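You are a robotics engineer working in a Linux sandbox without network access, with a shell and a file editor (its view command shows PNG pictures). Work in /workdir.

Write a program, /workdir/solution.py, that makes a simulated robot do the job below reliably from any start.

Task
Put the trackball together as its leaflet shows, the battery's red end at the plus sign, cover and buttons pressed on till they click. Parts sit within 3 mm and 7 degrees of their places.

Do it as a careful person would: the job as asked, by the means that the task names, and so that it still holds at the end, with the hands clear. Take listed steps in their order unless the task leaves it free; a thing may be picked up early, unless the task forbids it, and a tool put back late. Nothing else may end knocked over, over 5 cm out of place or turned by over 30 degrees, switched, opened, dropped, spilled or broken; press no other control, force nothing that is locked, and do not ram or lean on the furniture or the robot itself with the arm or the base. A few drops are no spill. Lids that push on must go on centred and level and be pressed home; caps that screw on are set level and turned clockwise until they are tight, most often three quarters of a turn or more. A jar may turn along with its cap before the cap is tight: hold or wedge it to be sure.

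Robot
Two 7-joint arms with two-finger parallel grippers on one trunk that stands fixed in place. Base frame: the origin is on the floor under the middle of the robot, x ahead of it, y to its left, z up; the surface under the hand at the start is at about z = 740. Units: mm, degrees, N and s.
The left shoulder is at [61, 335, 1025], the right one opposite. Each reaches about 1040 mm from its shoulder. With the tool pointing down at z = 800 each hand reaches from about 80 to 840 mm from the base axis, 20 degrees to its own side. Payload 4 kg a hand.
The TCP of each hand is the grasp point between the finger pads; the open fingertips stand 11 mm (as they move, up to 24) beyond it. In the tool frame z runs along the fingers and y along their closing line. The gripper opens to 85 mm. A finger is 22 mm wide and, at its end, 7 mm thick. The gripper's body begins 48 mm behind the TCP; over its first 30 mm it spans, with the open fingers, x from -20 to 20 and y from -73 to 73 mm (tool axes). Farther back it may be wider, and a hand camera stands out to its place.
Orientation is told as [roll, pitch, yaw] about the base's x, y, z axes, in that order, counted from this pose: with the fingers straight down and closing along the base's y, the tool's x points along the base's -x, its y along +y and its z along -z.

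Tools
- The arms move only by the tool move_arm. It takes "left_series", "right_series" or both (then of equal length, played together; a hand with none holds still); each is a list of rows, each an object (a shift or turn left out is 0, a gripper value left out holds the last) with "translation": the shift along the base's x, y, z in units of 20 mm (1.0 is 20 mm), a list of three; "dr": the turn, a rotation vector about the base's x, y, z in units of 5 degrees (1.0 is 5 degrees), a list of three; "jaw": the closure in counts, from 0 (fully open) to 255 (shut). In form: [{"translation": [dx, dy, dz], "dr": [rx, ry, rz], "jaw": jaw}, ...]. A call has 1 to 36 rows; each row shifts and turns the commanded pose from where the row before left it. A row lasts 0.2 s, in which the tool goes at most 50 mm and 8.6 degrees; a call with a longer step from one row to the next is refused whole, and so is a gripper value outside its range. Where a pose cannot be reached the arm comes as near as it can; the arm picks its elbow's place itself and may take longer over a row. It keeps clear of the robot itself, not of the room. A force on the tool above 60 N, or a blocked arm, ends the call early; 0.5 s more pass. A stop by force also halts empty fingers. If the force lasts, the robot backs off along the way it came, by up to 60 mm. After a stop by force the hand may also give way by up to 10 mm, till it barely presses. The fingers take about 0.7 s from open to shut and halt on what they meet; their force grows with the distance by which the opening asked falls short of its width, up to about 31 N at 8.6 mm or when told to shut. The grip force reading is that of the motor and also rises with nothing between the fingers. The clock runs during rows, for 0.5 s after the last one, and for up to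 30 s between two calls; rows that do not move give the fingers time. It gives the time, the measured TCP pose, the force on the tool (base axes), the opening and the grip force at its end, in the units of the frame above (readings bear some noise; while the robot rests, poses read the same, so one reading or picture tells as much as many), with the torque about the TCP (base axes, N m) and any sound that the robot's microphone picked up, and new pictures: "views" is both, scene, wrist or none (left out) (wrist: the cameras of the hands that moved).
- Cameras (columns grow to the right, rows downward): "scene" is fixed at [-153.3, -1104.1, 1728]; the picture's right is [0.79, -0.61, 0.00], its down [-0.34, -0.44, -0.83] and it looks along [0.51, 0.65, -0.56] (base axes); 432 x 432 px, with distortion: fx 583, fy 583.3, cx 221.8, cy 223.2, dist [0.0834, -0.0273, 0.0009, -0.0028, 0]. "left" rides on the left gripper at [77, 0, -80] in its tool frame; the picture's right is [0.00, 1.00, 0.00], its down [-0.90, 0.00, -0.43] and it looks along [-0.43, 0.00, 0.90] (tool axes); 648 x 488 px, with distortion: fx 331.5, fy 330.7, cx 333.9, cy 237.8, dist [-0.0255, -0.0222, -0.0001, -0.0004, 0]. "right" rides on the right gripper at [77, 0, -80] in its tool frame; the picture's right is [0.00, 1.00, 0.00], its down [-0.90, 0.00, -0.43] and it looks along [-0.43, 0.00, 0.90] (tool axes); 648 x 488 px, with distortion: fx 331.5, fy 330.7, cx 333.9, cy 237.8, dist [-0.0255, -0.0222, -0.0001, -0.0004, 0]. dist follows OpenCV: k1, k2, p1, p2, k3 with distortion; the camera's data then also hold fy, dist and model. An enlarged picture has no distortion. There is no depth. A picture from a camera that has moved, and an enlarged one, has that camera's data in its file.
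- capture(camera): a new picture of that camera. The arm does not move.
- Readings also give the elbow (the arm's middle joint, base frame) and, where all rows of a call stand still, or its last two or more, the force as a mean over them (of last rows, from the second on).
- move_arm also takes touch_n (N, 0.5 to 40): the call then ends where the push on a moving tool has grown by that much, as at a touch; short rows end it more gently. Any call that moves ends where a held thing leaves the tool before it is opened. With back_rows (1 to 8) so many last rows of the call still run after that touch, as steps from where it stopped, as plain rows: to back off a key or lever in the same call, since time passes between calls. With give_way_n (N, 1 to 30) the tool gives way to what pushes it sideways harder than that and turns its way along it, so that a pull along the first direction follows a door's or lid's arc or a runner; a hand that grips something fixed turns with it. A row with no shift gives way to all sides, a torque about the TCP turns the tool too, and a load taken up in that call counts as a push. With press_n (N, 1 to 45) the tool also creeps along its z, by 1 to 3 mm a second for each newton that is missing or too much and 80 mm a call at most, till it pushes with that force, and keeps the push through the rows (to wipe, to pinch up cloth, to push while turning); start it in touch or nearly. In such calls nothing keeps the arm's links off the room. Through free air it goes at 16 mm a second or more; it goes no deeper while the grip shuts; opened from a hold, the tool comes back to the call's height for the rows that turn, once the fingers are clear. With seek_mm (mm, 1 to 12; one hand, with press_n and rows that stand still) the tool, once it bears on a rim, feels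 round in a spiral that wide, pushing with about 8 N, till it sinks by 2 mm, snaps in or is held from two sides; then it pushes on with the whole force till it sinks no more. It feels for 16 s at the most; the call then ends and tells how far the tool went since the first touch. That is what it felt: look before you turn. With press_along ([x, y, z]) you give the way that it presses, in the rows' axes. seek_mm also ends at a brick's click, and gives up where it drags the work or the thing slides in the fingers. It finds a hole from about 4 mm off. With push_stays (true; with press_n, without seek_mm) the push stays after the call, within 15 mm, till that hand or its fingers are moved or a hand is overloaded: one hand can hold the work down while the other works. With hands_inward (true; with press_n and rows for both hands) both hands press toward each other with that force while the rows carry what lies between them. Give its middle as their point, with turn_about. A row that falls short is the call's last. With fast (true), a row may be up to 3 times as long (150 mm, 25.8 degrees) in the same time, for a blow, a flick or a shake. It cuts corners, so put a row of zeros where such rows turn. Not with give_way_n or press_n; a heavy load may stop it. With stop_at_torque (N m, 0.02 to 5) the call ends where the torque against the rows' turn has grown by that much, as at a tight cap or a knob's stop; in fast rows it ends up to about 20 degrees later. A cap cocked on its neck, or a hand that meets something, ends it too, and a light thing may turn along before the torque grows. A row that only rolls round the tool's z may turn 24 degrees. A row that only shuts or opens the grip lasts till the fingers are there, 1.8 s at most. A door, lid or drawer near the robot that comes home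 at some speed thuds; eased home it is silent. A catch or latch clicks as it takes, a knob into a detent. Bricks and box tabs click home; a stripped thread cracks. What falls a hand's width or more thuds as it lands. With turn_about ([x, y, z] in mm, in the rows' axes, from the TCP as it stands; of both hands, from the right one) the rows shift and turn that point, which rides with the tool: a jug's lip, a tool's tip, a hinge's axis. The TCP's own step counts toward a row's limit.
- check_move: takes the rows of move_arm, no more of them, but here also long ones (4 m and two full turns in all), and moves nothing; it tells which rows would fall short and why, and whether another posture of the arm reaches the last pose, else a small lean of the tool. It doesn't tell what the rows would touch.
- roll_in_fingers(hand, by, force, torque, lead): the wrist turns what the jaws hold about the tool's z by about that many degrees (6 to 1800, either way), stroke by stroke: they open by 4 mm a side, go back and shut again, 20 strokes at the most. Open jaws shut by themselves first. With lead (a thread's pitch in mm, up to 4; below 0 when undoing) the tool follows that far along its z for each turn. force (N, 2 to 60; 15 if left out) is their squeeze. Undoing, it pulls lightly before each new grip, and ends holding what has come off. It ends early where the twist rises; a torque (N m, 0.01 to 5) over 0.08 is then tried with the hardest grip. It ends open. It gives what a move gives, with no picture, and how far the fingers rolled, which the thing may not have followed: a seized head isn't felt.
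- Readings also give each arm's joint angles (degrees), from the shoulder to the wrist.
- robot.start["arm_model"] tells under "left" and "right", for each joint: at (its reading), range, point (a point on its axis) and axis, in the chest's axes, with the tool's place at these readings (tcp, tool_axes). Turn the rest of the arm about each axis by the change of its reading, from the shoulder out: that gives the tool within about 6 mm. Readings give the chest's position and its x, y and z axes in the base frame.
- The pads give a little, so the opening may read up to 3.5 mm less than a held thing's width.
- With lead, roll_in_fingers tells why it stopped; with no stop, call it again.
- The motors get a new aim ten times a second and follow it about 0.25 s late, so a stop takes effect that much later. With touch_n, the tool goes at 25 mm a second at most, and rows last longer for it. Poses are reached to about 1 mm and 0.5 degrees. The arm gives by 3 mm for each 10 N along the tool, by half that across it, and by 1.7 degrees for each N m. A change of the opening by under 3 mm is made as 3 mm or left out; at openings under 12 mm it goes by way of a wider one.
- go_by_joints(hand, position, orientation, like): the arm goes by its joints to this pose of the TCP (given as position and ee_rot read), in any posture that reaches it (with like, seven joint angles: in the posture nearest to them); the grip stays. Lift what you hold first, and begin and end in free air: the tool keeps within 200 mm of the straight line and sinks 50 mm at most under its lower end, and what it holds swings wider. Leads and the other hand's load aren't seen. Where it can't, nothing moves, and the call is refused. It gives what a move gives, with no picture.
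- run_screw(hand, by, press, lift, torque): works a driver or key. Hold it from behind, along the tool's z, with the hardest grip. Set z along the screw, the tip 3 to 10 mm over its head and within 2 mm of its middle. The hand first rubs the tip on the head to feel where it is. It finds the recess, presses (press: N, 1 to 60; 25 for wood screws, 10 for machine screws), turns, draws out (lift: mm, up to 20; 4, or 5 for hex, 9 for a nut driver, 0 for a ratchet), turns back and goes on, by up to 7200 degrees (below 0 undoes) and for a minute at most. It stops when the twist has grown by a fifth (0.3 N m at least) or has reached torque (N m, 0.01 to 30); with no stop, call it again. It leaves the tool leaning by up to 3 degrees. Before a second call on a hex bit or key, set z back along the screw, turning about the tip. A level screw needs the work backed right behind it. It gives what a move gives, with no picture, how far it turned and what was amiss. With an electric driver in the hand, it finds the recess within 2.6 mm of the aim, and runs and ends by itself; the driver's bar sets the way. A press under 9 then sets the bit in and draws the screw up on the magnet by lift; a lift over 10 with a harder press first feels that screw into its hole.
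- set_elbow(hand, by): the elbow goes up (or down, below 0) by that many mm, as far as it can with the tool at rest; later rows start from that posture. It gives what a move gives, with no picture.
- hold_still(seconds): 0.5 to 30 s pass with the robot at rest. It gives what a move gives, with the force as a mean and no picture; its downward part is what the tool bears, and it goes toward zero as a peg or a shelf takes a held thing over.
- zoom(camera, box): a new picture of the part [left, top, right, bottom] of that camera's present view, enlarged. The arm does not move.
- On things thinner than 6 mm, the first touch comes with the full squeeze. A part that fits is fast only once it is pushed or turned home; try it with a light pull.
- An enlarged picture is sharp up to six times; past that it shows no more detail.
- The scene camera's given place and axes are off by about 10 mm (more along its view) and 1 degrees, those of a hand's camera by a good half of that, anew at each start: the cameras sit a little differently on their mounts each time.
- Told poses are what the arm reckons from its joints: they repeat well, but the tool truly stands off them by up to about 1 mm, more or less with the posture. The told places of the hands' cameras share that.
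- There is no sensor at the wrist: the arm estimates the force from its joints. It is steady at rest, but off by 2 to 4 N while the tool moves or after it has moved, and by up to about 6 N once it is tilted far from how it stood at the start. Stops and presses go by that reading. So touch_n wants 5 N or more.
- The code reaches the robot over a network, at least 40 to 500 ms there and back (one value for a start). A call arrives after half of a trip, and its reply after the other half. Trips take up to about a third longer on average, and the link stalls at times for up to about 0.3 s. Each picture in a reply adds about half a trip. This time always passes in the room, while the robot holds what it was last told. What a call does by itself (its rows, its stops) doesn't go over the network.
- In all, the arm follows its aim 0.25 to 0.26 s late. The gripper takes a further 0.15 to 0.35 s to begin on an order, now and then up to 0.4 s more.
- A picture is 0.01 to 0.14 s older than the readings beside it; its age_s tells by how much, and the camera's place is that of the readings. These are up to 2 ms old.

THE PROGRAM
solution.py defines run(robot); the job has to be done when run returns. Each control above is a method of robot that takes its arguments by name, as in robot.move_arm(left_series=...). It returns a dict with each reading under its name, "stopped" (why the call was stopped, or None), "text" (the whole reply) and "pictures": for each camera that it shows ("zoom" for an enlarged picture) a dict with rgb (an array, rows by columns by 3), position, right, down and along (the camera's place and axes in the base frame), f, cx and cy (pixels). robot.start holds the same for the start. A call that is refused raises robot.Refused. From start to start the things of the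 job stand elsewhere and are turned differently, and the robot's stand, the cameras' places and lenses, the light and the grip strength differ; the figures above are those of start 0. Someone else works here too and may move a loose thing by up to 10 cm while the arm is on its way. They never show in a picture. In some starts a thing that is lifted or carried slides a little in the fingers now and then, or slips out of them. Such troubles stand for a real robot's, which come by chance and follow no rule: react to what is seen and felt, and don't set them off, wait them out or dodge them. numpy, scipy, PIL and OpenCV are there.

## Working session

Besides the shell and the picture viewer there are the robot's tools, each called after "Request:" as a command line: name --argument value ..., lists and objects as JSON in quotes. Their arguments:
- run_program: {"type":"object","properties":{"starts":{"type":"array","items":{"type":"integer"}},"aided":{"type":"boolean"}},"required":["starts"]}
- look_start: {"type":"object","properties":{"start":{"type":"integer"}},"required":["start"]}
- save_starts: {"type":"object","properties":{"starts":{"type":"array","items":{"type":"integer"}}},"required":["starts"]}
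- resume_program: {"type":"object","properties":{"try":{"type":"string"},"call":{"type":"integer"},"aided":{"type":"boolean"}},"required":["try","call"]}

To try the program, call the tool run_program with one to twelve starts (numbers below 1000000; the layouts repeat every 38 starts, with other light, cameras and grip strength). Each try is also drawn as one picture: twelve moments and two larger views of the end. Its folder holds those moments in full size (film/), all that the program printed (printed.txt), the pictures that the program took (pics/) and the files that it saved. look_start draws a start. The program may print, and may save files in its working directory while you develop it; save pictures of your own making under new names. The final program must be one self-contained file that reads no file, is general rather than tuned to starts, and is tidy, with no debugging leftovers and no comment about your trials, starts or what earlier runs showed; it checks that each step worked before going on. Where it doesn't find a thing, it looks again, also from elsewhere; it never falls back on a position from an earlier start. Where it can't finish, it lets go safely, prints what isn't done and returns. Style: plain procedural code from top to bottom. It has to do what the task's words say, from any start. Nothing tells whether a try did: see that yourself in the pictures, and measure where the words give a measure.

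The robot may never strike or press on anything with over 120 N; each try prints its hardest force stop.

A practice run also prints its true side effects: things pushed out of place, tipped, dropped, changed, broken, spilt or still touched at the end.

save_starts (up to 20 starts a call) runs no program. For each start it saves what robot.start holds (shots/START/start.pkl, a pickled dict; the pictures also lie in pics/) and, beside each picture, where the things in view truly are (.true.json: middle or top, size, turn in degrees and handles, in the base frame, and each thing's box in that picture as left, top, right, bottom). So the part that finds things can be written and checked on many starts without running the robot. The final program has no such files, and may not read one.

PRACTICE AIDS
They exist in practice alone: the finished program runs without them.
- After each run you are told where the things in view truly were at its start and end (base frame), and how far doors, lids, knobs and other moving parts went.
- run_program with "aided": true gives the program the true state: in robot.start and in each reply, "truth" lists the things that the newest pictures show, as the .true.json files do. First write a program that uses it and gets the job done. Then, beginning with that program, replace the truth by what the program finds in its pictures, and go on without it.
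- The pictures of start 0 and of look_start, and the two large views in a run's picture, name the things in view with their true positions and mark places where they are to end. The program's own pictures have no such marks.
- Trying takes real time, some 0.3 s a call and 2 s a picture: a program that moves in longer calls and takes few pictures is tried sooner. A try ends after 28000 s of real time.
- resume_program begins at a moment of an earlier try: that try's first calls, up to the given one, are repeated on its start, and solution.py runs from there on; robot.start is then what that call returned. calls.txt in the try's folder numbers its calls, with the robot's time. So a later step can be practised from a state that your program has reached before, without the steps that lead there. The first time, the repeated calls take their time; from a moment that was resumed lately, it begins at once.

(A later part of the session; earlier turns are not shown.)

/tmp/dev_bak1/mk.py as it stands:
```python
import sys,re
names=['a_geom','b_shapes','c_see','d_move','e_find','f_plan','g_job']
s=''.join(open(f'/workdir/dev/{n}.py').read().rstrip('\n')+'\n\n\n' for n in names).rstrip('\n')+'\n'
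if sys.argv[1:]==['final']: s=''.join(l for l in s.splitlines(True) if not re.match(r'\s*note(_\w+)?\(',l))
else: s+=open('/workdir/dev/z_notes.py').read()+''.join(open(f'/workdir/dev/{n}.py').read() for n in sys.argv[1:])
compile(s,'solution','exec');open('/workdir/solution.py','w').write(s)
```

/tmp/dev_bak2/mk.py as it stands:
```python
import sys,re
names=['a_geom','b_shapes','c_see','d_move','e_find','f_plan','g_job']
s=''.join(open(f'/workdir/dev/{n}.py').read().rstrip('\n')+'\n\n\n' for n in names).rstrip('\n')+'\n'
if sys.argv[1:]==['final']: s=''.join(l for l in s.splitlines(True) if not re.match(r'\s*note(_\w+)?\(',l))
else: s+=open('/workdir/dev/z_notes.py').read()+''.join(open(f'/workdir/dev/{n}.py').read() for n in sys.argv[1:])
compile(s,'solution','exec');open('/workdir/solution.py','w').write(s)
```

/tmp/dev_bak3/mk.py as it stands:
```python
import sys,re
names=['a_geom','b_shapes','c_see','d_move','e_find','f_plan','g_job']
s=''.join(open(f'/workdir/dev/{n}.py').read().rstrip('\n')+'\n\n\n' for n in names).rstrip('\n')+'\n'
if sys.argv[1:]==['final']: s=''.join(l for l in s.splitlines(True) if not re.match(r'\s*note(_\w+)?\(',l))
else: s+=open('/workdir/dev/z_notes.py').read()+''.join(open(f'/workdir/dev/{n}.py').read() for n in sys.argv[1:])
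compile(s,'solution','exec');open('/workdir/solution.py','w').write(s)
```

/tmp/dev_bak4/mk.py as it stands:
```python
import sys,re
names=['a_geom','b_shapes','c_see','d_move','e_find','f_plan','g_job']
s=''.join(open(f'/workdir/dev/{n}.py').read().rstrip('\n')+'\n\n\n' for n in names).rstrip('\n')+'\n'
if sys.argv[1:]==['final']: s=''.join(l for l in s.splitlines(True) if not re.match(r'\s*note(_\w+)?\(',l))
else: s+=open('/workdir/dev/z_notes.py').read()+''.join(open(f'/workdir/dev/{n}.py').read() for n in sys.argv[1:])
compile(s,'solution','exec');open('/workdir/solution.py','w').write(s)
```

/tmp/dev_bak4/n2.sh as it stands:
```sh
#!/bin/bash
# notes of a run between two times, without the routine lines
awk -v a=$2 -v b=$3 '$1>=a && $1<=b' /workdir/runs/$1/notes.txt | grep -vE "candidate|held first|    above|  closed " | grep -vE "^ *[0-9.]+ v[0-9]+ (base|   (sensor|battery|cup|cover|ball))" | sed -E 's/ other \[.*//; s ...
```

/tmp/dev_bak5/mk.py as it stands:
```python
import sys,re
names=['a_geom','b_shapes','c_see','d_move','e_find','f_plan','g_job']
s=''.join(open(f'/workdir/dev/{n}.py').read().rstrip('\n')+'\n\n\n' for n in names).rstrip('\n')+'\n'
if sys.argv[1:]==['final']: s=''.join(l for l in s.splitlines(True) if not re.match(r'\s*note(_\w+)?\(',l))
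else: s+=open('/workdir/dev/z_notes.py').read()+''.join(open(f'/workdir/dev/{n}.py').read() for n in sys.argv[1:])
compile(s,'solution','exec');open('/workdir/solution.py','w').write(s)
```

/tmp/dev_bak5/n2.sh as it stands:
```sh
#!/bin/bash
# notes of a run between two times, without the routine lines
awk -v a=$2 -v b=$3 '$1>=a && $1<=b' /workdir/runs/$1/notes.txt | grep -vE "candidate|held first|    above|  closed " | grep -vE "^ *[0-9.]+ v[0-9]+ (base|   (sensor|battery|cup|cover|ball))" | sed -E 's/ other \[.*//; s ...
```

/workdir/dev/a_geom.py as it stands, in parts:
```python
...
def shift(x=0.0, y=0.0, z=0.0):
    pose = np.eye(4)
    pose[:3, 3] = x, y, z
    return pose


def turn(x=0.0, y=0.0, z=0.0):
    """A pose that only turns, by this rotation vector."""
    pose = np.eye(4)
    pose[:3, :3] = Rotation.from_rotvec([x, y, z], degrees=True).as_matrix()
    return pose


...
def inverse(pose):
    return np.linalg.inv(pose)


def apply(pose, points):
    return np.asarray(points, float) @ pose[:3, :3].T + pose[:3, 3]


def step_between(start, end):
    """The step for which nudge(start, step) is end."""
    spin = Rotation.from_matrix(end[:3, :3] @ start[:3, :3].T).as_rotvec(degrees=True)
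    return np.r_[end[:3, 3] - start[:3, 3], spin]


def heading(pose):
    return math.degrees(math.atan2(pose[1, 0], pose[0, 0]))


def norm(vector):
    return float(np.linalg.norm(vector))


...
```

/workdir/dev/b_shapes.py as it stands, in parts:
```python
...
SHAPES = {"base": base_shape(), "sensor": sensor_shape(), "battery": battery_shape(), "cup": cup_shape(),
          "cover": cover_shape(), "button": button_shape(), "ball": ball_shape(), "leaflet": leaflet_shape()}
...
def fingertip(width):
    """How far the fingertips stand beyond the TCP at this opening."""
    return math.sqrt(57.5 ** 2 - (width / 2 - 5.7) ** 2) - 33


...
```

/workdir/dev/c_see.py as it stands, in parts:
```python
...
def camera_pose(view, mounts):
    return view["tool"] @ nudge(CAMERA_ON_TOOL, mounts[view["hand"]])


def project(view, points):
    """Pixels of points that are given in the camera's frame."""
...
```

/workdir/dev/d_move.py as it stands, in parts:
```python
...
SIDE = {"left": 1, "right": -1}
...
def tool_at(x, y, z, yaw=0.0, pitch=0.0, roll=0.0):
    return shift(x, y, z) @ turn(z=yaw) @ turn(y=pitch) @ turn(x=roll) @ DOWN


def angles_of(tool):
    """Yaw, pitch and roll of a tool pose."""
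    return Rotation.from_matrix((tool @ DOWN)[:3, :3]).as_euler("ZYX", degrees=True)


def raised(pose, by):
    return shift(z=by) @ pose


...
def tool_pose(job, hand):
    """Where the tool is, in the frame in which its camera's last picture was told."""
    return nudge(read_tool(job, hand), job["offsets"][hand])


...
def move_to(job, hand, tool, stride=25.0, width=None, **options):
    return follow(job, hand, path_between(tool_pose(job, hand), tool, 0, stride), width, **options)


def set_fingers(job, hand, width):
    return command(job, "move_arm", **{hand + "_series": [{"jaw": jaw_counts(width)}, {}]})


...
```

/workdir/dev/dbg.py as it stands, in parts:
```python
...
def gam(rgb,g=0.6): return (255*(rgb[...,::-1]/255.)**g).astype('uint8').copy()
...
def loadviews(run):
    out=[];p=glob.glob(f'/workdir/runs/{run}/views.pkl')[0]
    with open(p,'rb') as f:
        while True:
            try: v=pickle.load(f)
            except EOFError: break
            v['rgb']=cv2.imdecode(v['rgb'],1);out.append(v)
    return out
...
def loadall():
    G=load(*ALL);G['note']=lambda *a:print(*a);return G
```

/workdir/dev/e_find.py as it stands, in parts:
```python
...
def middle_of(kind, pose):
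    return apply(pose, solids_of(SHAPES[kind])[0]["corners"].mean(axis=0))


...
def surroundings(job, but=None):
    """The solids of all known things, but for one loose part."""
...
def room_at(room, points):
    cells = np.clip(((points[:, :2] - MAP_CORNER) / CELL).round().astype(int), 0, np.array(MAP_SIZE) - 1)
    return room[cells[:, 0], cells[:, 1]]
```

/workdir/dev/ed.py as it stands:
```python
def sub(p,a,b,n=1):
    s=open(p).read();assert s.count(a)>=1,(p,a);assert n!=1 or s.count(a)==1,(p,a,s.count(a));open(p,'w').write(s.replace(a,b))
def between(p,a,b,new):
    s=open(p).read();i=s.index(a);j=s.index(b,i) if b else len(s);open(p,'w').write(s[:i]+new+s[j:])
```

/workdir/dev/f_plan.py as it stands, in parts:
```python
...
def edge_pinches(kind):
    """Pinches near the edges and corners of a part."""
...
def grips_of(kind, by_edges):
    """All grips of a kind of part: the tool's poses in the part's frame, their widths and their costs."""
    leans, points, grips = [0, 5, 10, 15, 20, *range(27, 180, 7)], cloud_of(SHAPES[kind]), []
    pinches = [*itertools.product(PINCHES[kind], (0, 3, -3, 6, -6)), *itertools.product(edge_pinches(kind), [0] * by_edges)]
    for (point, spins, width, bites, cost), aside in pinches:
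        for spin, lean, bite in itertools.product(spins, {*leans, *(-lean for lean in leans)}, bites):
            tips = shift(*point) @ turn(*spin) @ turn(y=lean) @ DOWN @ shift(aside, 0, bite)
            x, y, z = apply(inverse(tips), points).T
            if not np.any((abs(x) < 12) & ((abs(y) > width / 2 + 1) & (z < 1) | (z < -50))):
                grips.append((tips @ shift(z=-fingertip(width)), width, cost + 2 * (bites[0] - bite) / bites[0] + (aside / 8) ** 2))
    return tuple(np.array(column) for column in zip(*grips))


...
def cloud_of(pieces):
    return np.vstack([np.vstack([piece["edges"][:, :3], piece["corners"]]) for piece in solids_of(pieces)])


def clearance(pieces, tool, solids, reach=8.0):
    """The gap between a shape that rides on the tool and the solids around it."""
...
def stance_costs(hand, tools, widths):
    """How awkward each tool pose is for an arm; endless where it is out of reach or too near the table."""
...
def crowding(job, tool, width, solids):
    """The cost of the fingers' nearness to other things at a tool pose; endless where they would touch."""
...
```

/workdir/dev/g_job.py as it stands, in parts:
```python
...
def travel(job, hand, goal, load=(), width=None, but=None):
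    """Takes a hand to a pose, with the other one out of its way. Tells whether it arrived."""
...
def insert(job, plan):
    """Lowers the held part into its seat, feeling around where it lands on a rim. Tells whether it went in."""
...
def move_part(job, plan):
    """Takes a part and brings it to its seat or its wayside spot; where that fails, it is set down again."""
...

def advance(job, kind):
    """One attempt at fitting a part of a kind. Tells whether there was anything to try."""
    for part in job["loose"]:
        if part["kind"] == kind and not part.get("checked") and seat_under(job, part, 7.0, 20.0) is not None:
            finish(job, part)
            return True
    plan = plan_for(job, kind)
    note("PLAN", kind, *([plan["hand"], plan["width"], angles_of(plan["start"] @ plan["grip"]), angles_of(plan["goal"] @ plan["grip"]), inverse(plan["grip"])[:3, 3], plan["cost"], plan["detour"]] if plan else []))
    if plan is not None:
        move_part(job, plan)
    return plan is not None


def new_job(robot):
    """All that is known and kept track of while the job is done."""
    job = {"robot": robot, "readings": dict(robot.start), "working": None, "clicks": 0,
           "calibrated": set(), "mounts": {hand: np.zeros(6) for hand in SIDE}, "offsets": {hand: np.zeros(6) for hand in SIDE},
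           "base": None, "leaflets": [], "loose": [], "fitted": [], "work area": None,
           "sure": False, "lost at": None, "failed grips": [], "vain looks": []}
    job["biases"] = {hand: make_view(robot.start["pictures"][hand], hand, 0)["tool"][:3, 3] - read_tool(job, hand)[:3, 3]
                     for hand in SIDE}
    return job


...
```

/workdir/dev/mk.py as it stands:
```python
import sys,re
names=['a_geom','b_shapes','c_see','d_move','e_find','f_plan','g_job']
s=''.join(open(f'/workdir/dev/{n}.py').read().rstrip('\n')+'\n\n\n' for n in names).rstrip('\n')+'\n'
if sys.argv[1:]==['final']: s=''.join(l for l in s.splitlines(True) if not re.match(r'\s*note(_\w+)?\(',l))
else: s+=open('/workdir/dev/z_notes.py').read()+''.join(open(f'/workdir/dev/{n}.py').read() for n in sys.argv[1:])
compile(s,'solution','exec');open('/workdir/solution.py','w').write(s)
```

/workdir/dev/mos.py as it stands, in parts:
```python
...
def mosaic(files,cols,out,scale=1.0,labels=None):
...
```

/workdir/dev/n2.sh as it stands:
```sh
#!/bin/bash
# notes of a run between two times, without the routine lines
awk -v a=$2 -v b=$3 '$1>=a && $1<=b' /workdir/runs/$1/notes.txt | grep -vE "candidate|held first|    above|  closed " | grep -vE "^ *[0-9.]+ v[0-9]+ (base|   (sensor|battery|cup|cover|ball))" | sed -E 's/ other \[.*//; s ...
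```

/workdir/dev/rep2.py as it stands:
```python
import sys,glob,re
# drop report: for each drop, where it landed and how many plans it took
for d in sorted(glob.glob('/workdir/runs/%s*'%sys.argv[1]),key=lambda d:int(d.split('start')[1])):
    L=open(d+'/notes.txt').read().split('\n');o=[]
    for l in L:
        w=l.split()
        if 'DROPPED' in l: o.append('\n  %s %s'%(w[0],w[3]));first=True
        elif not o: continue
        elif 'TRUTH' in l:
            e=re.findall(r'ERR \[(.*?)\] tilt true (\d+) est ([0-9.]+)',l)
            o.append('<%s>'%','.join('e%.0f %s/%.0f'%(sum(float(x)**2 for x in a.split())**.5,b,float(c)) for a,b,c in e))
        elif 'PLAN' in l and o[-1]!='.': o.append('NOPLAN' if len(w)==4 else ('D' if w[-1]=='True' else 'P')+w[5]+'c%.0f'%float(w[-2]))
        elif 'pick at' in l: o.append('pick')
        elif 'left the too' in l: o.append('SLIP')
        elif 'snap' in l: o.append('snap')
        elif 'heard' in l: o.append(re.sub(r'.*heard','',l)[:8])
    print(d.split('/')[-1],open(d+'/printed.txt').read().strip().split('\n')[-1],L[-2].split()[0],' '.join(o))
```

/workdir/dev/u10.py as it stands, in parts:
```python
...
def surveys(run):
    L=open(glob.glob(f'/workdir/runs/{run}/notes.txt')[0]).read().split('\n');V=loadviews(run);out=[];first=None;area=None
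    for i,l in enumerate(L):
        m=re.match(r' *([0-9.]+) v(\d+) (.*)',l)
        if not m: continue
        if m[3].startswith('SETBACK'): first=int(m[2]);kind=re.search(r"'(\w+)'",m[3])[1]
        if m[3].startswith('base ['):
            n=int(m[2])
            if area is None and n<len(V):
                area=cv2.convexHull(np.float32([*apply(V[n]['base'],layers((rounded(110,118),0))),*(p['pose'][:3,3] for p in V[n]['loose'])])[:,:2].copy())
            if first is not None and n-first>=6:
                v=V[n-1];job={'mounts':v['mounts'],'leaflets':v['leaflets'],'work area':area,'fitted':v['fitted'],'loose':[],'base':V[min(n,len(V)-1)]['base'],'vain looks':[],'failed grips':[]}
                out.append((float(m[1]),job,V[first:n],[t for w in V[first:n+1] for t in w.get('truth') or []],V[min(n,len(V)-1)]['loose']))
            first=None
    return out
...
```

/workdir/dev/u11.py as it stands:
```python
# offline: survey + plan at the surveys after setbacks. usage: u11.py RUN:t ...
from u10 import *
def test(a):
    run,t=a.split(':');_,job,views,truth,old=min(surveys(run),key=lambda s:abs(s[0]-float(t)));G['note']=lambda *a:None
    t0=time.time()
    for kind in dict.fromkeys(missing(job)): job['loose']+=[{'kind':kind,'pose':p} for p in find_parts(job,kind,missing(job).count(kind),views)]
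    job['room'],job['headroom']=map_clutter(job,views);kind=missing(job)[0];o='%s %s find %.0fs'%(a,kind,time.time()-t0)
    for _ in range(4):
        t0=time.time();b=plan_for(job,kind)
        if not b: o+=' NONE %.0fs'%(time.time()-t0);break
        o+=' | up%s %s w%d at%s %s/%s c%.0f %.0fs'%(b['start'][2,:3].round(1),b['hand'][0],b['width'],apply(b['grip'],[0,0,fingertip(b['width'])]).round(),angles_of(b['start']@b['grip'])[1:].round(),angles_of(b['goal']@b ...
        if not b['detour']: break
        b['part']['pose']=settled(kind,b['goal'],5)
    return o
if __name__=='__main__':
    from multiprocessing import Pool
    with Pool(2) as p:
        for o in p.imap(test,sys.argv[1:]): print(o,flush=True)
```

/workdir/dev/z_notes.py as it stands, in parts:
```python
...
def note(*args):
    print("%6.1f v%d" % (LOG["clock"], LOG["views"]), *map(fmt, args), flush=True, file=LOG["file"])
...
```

```bash
cd /workdir/dev; python3 rep2.py 037 | cut -c1-250
```

```text
037_start3 Not fitted: battery, cup, cover, button, button, ball 532.1 
  91.9 sensor <e0 180/180> D44c36 pick D44c18 pick P24c1 pick P14c1 pick 
  282.5 battery <e0 57/0> NOPLAN <e0 57/0> NOPLAN <e0 57/0> NOPLAN <e0 57/0> NOPLAN
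037_start8 Not fitted: battery, cup, cover, button, button, ball 796.9 
  116.8 sensor <e1 2/1> P24c3 pick P14c1 pick <e0 129/0> P14c3 pick SLIP 
  311.1 battery <e1 95/0> P14c1 pick SLIP <e0 56/0> P14c3 pick SLIP <e0 42/1> NOPLAN <e1 42/0> NOPLAN <e0 42/0> NOPLAN <e1 42/0> NOPLAN
037_start12 The trackball is assembled. 1147.2 
  171.0 sensor <e1 34/33> D18c15 pick P24c2 pick P14c1 pick 
  326.0 battery <e1 10/0> P14c2 pick NOPLAN <e1 0/0> P52c0 pick 
  481.8 cup <e0 0/0> P52c0 pick P38c0 pick 
  603.4 cover <e1 83/82> P78c9 pick snap P20c4 pick 
  744.0 button <e1 11/0,e1 101/94> P20c7 pick snap P52c16 <e2 159/161> D52c34 pick 
  991.2 button <e1 49/46> P52c5 pick snap P44c1 pick
037_start16 The trackball is assembled. 983.8 
  169.5 sensor <e1 0/0> P24c1 pick P14c1 pick 
  329.1 battery <e1 180/0> P14c2 pick SLIP <e2 152/0> P14c3 pick P52c0 pick 
  510.0 cup <e1 16/16> P52c1 pick P38c0 pick 
  625.9 cover <e2 0/8> P38c0 P38c0 pick snap P20c5 pick 
  751.6 button <e1 0/0,e1 11/4> P52c3 pick snap P20c5 pick 
  860.5 button <e2 90/90> P52c13 pick snap P44c1 pick
037_start20 The trackball is assembled. 972.6 
  98.0 sensor <e1 0/0> P24c6 pick P14c3 pick 
  216.0 battery <e1 167/14> P14c3 pick P52c0 pick 
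  333.9 cup <e1 24/23> P52c1 <e0 0/0> P52c0 pick P38c0 pick 
  477.8 cover <e0 180/180> D73c25 pick P78c10 P78c9 pick snap P20c3 pick 
  654.7 button <e0 0/0,e2 0/9> P20c3 pick snap P20c3 P20c3 pick 
  785.0 button <e1 92/90> D52c17 pick P52c12 pick snap P44c1 pick
037_start27 Not fitted: cover, button, button, ball 1093.1 
  126.2 sensor <e1 19/20> D18c8 pick P24c1 pick P14c3 pick 
  289.0 battery <e1 30/14> P14c3 pick P52c0 pick 
  398.9 cup <e1 27/27> P52c3 pick P38c0 pick : thud,  
  535.1 cover <> NOPLAN <> NOPLAN <e952 83/90> P38c9 <> NOPLAN <> NOPLAN <> NOPLAN <> NOPLAN
037_start31 The trackball is assembled. 1638.0 
  123.1 sensor <e1 55/56> D44c29 pick D44c19 pick P24c1 pick P14c3 pick 
  362.6 battery <e2 57/0> P14c1 pick P52c0 pick 
  482.1 cup <> NOPLAN <e1 15/17> P52c0 pick P38c2 pick 
  719.3 cover <e1 180/180> D73c33 pick D78c16 <e2 83/90> D78c17 pick P78c12 pick snap P20c5 pick 
  1062.9 button <e1 0/0,e1 180/180> P20c5 pick snap D52c34 <e2 180/180> D52c30 pick 
  1319.7 button <e1 180/180> D20c33 pick D52c29 pick P52c17 pick snap P44c1 pick
037_start35 The trackball is assembled. 1120.8 
  100.6 sensor <e1 14/16> P24c2 pick P14c1 pick 
  202.1 battery <e1 4/0> P14c1 pick P52c0 pick 
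  300.1 cup <e1 13/167> D52c19 pick P52c9 <e2 90/90> P52c9 pick P78c2 pick 
  512.8 cover <e1 180/180> D73c29 pick P78c11 pick snap P20c4 pick 
  720.7 button <e0 0/0,e1 90/90> P20c5 pick snap D52c18 <e0 90/90> D52c18 pick 
  929.1 button <e1 90/90> D52c17 pick P52c12 pick snap P44c1 pick
```

```bash
cd /workdir/dev && python3 - <<'EOF'
from dbg import *
G=loadall();globals().update({k:v for k,v in G.items() if k[0]!='_'})
ims=[]
for run,P,R in (('037_start3',[568,8,747],70),('037_start8',[546,17,757],55)):
    V=loadviews(run)
    for v in V[-3:]:
        c=apply(inverse(camera_pose(v,v['mounts'])),P);px=project(v,c);r=R*v['focal'][0]/c[2];size=300
        M=np.array([[size/2/r,0,size/2-px[0]*size/2/r],[0,size/2/r,size/2-px[1]*size/2/r]])
        ims.append(cv2.warpAffine(gam(v['rgb'],0.6),M,(size,size),flags=cv2.INTER_CUBIC))
mosaic(ims,3,'/tmp/a.png',1.0,['']*6)
EOF
./n2.sh 037_start8 180 450 150 | grep -E "PLAN|pick at|down|STOP|grip|lowered|held|inspect|DROP" | cut -c1-135| head -24
```

```text
197.7 v28 pick at [616.74 55.79 760.07] -103.95 open 38 [([617.0, 56.0, 765.0], 76.0, 2)]
202.6 v28 down [-0.42 -0.28 -0.33 0.05 0.04 -0.04]
204.5 v29 grip [-0.36 0.17 0.04 -0.02 0.22 0.47] 0.97 ERR [ 0.5 -0.55 -0.37] tilt true 2 est 0.3
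209.5 v30 held [-0.08 -0. 0.2 -0. 0.14 0.06] 0.98 ERR [ 0.7 -0.49 -0.13] tilt true 2 est 0.4
212.5 v32 held [-0.11 -0. 0.23 -0. 0.15 0.03] 0.98 ERR [ 0.18 -0.26 -0.62] tilt true 2 est 0.2
217.4 v33 STOP 4 the force on the tool change
217.4 v33 lowered (0, 0) [ 0.31 -0.01 -0.09] fall 0.00 [-1.2 1.2 2.2]
228.4 v35 inspect sensor 0.73 [[0.44 0.76]] ERR [0.49 0.03 0.36] tilt true 0 est 0.7
228.4 v35 PLAN battery left 14 [-174.71 -0. 0. ] [89.75 -0. 0. ] [ 0. -0. 20.49] 1.49 False
236.9 v37 pick at [622.81 120.39 747.1 ] 5.02 open 28 [([623.0, 120.0, 747.0], 5.0, 129)]
241.8 v37 down [-0.19 -0.07 3.91 0.22 -0.35 0.09]
278.8 v46 PLAN battery right 14 [ 5.7 -5. -0. ] [-90.14 -5. 0. ] [-3. 0. 22.19] 2.94 False
298.3 v48 pick at [622.45 120.28 747.1 ] 5.37 open 28 [([623.0, 120.0, 747.0], 5.0, 129)]
302.8 v48 down [-0.8 -0.58 -0.16 0.05 -0.07 -0.03]
304.6 v49 grip [ 0.94 0.35 0.05 -0.01 0.18 -0.1 ] 1.00 ERR [-1.3 -0.25 1.29] tilt true 131 est 0.1
309.7 v49 STOP 9 the held thing left the too
311.1 v49 DROPPED battery 0.97 at [578.56 59.6 788.32] rel [-49.77 -2.45 48.32] opening 0.00
348.5 v58 PLAN battery left 14 [14.45 -0. 0. ] [-90.15 -0. 0. ] [ 0. 0. 20.49] 1.04 False
367.5 v60 pick at [595. 102.93 747.1 ] 14.46 open 22 [([595.0, 103.0, 747.0], 15.0, 95)]
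372.3 v60 down [ 0. -0.23 0.26 -0.19 -0.04 0.01]
374.3 v61 grip [-0.31 0.11 -0.03 -0. -0.02 0.11] 0.93 ERR [ 0.05 0.79 -0.02] tilt true 94 est 0.0
384.3 v61 STOP 33 the held thing left the tool
421.6 v70 PLAN battery left 14 [-145.75 4.5 0. ] [-90.16 5. 0. ] [ 0. 0. 22.19] 2.89 False
```

View /tmp/a.png

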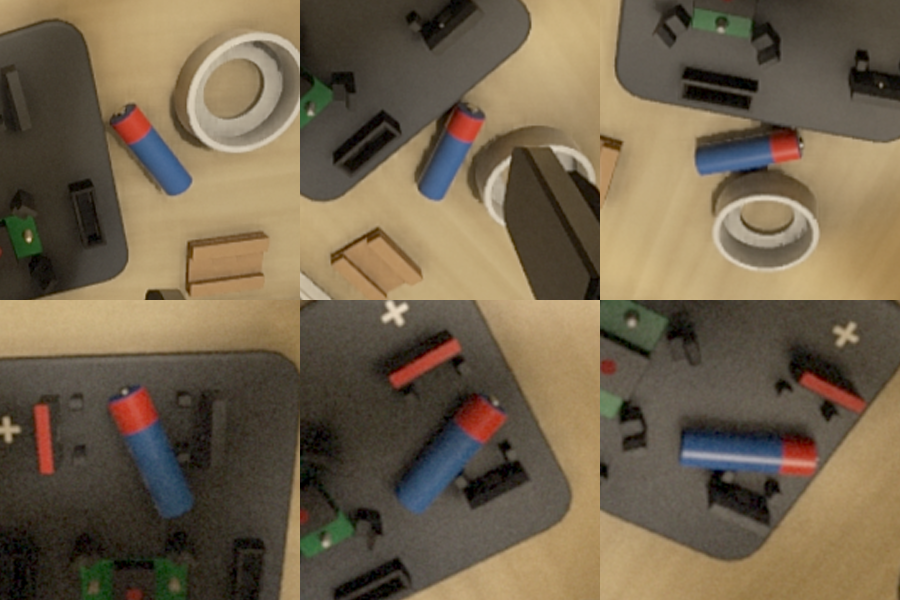

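```bash
cd /workdir/dev && cat > /tmp/e1.py <<'EOF'
import sys;sys.path.insert(0,'/workdir/dev')
from ed import *
f='/workdir/dev/f_plan.py'
sub(f,"*itertools.product(edge_pinches(kind), [0] * by_edges)]","*itertools.product(edge_pinches(kind), (0, 8, -8) * by_edges)]")
open(f,'a').write('''


def plan_drag(job, part):
    """The hand, the pose of its shut fingertips on a hemmed-in part, and the way to draw that toward open ground; or None."""
    kind, pose, solids = part["kind"], part["pose"], surroundings(job, part)
    middle, heights = middle_of(kind, pose), apply(pose, cloud_of(SHAPES[kind]))[:, 2]
    walls = [piece for piece in solids if piece["corners"][:, 2].max() > heights.min() + 3]

    def merit(way):
        gaps = [clearance(SHAPES[kind], shift(*(way * share + [0, 0, 1.5])) @ pose, walls, 12) for share in (0.2, 0.4, 0.6, 0.8, 1)]
        tried = sum(norm(middle - place) < 10 and way @ other > 0.8 * way @ way for place, other in job["drags"])
        inward = min(cv2.pointPolygonTest(job["work area"], (middle + way)[:2], True), 0)
        return 3 * np.minimum(gaps, 0).sum() + gaps[-1] + 0.2 * min(room_at(job["room"], (middle + way)[None])[0], 30) + 0.3 * inward - 40 * tried

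    way = max((apply(turn(z=heading(pose) + angle), [26, 0, 0]) for angle in range(0, 360, 15)), key=merit)
    tools = np.array([tool_at(*middle[:2], heights.max(), yaw, lean) @ shift(9 * np.sign(lean), 0, -fingertip(0))
                      for yaw in range(0, 360, 30) for lean in (0, 15, -15, 30, -30)])
    ends = shift(*way) @ tools
    crowded = [max(crowding(job, tool, 0, solids) for tool in pair) for pair in zip(tools, ends)]
    costs = {hand: np.maximum(stance_costs(hand, tools, 0), stance_costs(hand, ends, 0)) + crowded for hand in SIDE}
    hand = min(costs, key=lambda hand: costs[hand].min())
    return (hand, tools[costs[hand].argmin()], way) if costs[hand].min() < np.inf else None
''')
f='/workdir/dev/g_job.py'
sub(f,'''def advance(job, kind):''','''def drag_free(job, part):
    """Draws a part that cannot be pinched where it lies a little way aside. Tells whether there was a way to try."""
    drag = plan_drag(job, part) if len(job["drags"]) < 8 else None
    note("DRAG", *([drag[0], angles_of(drag[1]), drag[2]] if drag else []))
    if drag is None:
        return False
    (hand, tool, way), middle = drag, middle_of(part["kind"], part["pose"])
    job["drags"].append((middle, way))
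    if travel(job, hand, raised(tool, 12), width=0):
        set_fingers(job, hand, 0)
        if move_to(job, hand, raised(tool, -14), 5.0, touch_n=6)["stopped"]:
            move_to(job, hand, shift(*way) @ raised(tool_pose(job, hand), -1.5), 4.0, touch_n=14)
            note("  dragged", step_between(tool, tool_pose(job, hand)), job["readings"][hand + "_ft_force"])
        move_to(job, hand, raised(tool_pose(job, hand), 30), 5.0)
    job["sure"], job["lost at"] = False, middle + way / 2
    return True


def advance(job, kind):''')
sub(f,'''    if plan is not None:
        move_part(job, plan)
    return plan is not None
''','''    if plan is None:
        return any(drag_free(job, part) for part in job["loose"] if part["kind"] == kind)
    move_part(job, plan)
    return True
''')
sub(f,'''"vain looks": []}''','''"vain looks": [], "drags": []}''')
sub('/workdir/dev/u10.py',"'failed grips':[]}","'failed grips':[],'drags':[]}")
sub('/workdir/dev/u11.py',"        if not b: o+=' NONE %.0fs'%(time.time()-t0);break\n","        if not b:\n            o+=' NONE %.0fs'%(time.time()-t0);d=plan_drag(job,[p for p in job['loose'] if p['kind']==kind][0]);o+=str(d and (d[0],angles_of(d[1]),d[2]));break\n")
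EOF
python3 /tmp/e1.py; cat x_probe.py; python3 u11.py 037_start3:310 037_start8:560; for r in 037_start3 037_start8; do grep -n -E "DROPPED|PLAN battery$|PLAN battery *$" /workdir/runs/$r/notes.txt | tail -5 | cut -c1-60; done; awk '$2>280 && $2<292' /workdir/runs/037_start3/calls.txt | head -3; head -3 /workdir/runs/037_start3/calls.txt
```

```text
def run(robot):
    job=dict(robot=robot,readings=dict(robot.start),clicks=0,offsets={h:np.zeros(6) for h in SIDE})
    print(robot.start['text'])
    r=robot.hold_still(seconds=1.0);print(r['right_position'],r['right_ft_force'],r['right_wrist_torque'])
    robot.capture(camera='right')
    robot.zoom(camera='scene',box=[170,130,330,290])
    for k in range(3):
        r=robot.move_arm(right_series=[{'translation':[0,0,0.15]},{},{}]);print(r['right_position'],r['right_ee_rot'],r['right_ft_force'],r['right_wrist_torque'])
037_start3:310 battery find 7s | up[ 0. -0.  1.] l w50 at[ 0. -8. -4.] [-0.  0.]/[0. 0.] c11 11s | up[0. 0. 1.] l w14 at[ 0.  0. -4.] [-0.  0.]/[-0.  0.] c1 0s
037_start8:560 battery find 10s | up[-0.  0.  1.] l w50 at[-0. -8. -2.] [0. 0.]/[-0.  0.] c13 16s | up[0. 0. 1.] l w14 at[-0.  0. -4.] [-0.  0.]/[-0.  0.] c1 0s
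117: 282.5 v46 DROPPED battery 0.66 at [555.36 -12.37 786.7 
139: 309.3 v55 PLAN battery
161: 382.5 v74 PLAN battery
184: 457.3 v93 PLAN battery
206: 532.1 v112 PLAN battery
120: 311.1 v49 DROPPED battery 0.97 at [578.56  59.6  788.32
203: 496.6 v82 PLAN battery
226: 594.6 v101 PLAN battery
249: 695.0 v120 PLAN battery
272: 796.9 v139 PLAN battery
128 281.1 s move_arm
129 282.5 s move_arm
130 285.1 s move_arm
1 2.6 s go_by_joints
2 6.5 s go_by_joints
3 9.4 s move_arm
```

```bash
cd /workdir/dev && cat > x_res.py <<'EOF'


_run = run
class Proxy:
    def __init__(self, robot):
        self.robot, self.start = robot, dict(robot.start)
        pictures = {}
        for hand in SIDE:
            reply = robot.capture(camera=hand); pictures[hand] = reply["pictures"][hand]
        self.start.update(robot.hold_still(seconds=0.5)); self.start["pictures"] = pictures
    def __getattr__(self, name): return getattr(self.robot, name)
def run(robot):
    _run(Proxy(robot))
EOF
cat > x_nodetour.py <<'EOF'


def edge_pinches(kind): return []
ORDER = ["sensor", "battery"]
EOF
cat > x_two.py <<'EOF'


ORDER = ["sensor", "battery"]
EOF
python3 mk.py x_res x_nodetour; awk '$2>494 && $2<512' /workdir/runs/037_start8/calls.txt | head -3
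```

```text
201 496.6 s move_arm
202 497.2 s capture
```

Request:
resume_program --try "037_start3" --call 131

```text
start 3: the program ran to its end; ended at 1028 s after 410 calls; force stops 0; side effects: none; picture: runs/038_start3/film.png
truly, at the start (base frame, mm): trackball base middle [578.0, -74.0, 754.0], turned -82.0 degrees; sensor board middle [479.0, 101.0, 745.0], turned 26.0 degrees; blue battery middle [594.0, 114.0, 747.0], turned 146.0 degrees; bearing cup middle [548.0, 44.0, 748.0], turned 176.0 degrees; trackball ball middle [630.0, -252.0, 766.0], turned -87.0 degrees; palm cover middle [453.0, -208.0, 752.0], turned -88.0 degrees; click button middle [526.0, -225.0, 758.0], turned -102.0 degrees; click button middle [517.0, -268.0, 758.0], turned -102.0 degrees; button holder middle [521.0, -247.0, 747.0], turned -102.0 degrees; ball stand middle [630.0, -252.0, 744.0], turned -87.0 degrees; green damper box middle [496.0, -435.0, 758.0], turned -93.0 degrees; red spring box middle [401.0, -435.0, 758.0], turned -85.0 degrees; wax tin middle [501.0, 205.0, 758.0], turned -90.0 degrees; orange stabiliser box middle [486.0, -545.0, 758.0], turned -87.0 degrees; oil bottle middle [501.0, 278.0, 778.0], turned -90.0 degrees; trackball leaflet middle [770.0, -94.0, 873.0], turned -90.0 degrees
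truly, at the end (base frame, mm): trackball base middle [579.0, -74.0, 754.0], turned -82.0 degrees; sensor board middle [605.0, -71.0, 755.0], turned 99.0 degrees; blue battery middle [536.0, -80.0, 757.0], turned -81.0 degrees; bearing cup middle [544.0, 50.0, 748.0], turned 175.0 degrees; trackball ball middle [630.0, -252.0, 766.0], turned -87.0 degrees; palm cover middle [453.0, -208.0, 752.0], turned -88.0 degrees; click button middle [526.0, -225.0, 758.0], turned -102.0 degrees; click button middle [517.0, -268.0, 758.0], turned -102.0 degrees; red spring box middle [401.0, -435.0, 758.0], turned -85.0 degrees; purple cable box middle [391.0, -545.0, 758.0], turned -96.0 degrees; yellow switch box middle [306.0, -435.0, 758.0], turned -98.0 degrees; teal keycap box middle [296.0, -545.0, 758.0], turned -86.0 degrees; polish bottle middle [501.0, 345.0, 793.0], turned -90.0 degrees; green damper box middle [496.0, -435.0, 758.0], turned -93.0 degrees; orange stabiliser box middle [486.0, -545.0, 758.0], turned -87.0 degrees; oil bottle middle [501.0, 278.0, 778.0], turned -90.0 degrees
truly, parts that move: brown carton left wall turns from 90 (shut) to 0 (open) degrees: 2 at the start, 2 to 2 on the way, 2 at the end; brown carton left top flap turns from 90 (shut) to 0 (open) degrees: 0 at the start, 0 to 0 on the way, 0 at the end
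The trackball is assembled.
```

```bash
cd /workdir/dev && ls; wc -l a_geom.py b_shapes.py c_see.py d_move.py e_find.py f_plan.py g_job.py; ./n2.sh 038_start3 0 1100 | grep -E "DRAG|dragged|PLAN" | head -50
```

```text
a_geom.py
b_shapes.py
c_see.py
d_move.py
dbg.py
e1.py
e2.py
e3.py
e4.py
e5.py
e_find.py
ed.py
f_plan.py
g_job.py
lib0.py
m2.py
m3.py
m4.py
meas1.py
mk.py
mos.py
n.sh
n2.sh
ortho.py
picks.py
pts.py
rep.py
rep2.py
t1.py
t10.py
t2.py
t3.py
t4.py
t5.py
t6.py
t7.py
t8.py
t9.py
tab.py
tmp_t.py
u1.py
u10.py
u11.py
u2.py
u3.py
u4.py
u5.py
u6.py
u7.py
u8.py
u9.py
v1.py
v2.py
v3.py
v4.py
v5.py
v6.py
v7.py
v8.py
w1.py
w2.py
w3.py
w4.py
w5.py
w6.py
w7.py
w8.py
w9.py
x_drop.py
x_nodetour.py
x_probe.py
x_res.py
x_scan.py
x_slide.py
x_two.py
z_notes.py
  150 a_geom.py
  116 b_shapes.py
  162 c_see.py
  160 d_move.py
  323 e_find.py
  210 f_plan.py
  643 g_job.py
 1764 total
358.6 v16 PLAN battery left 14 [33.98 0. 0. ] [98.3 -0. -0. ] [ 3. -0. 22.19] 3.35 False
397.6 v27 PLAN battery right 14 [-145.89 -0. 0. ] [-81.63 -0. 0. ] [-3. 0. 22.19] 4.19 False
443.5 v38 PLAN battery left 14 [33.84 15. -0. ] [98.22 15. 0. ] [ 4.83 -0. 23.48] 6.81 False
487.1 v49 PLAN battery left 14 [-146.14 -0. 0. ] [-81.6 -0. -0. ] [-3. 0. 22.19] 8.12 False
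537.5 v60 PLAN battery left 14 [-146.13 -27. 0. ] [-81.61 -27. 0. ] [-1.46 0. 24.46] 9.12 False
589.4 v71 PLAN battery left 14 [33.82 0. 0. ] [98.4 -0. 0. ] [ 3. -0. 22.19] 10.12 False
640.8 v82 PLAN battery right 14 [-146.33 -0. 0. ] [-81.61 -0. 0. ] [-3. 0. 22.19] 12.09 False
687.2 v93 PLAN battery left 14 [33.64 27. 0. ] [98.17 27. 0. ] [ 1.46 -0. 24.46] 13.00 False
732.1 v104 PLAN battery left 14 [-146.29 -27. 0. ] [-81.66 -27. 0. ] [-1.46 0. 24.46] 14.93 False
785.8 v115 PLAN battery left 14 [33.86 0. 0. ] [98.36 -0. 0. ] [ 3. -0. 22.19] 15.13 False
837.4 v126 PLAN battery right 14 [-146.23 -0. 0. ] [-81.63 -0. 0. ] [-3. 0. 22.19] 17.14 False
880.8 v137 PLAN battery left 14 [33.69 27. -0. ] [98.19 27. 0. ] [ 1.46 -0. 24.46] 19.03 False
928.3 v148 PLAN battery left 14 [33.73 0. -0. ] [98.39 -0. 0. ] [ 3. -0. 22.19] 20.23 False
979.6 v159 PLAN battery left 14 [-146.31 -27. 0. ] [-81.63 -27. 0. ] [-1.46 0. 24.46] 21.05 False
```

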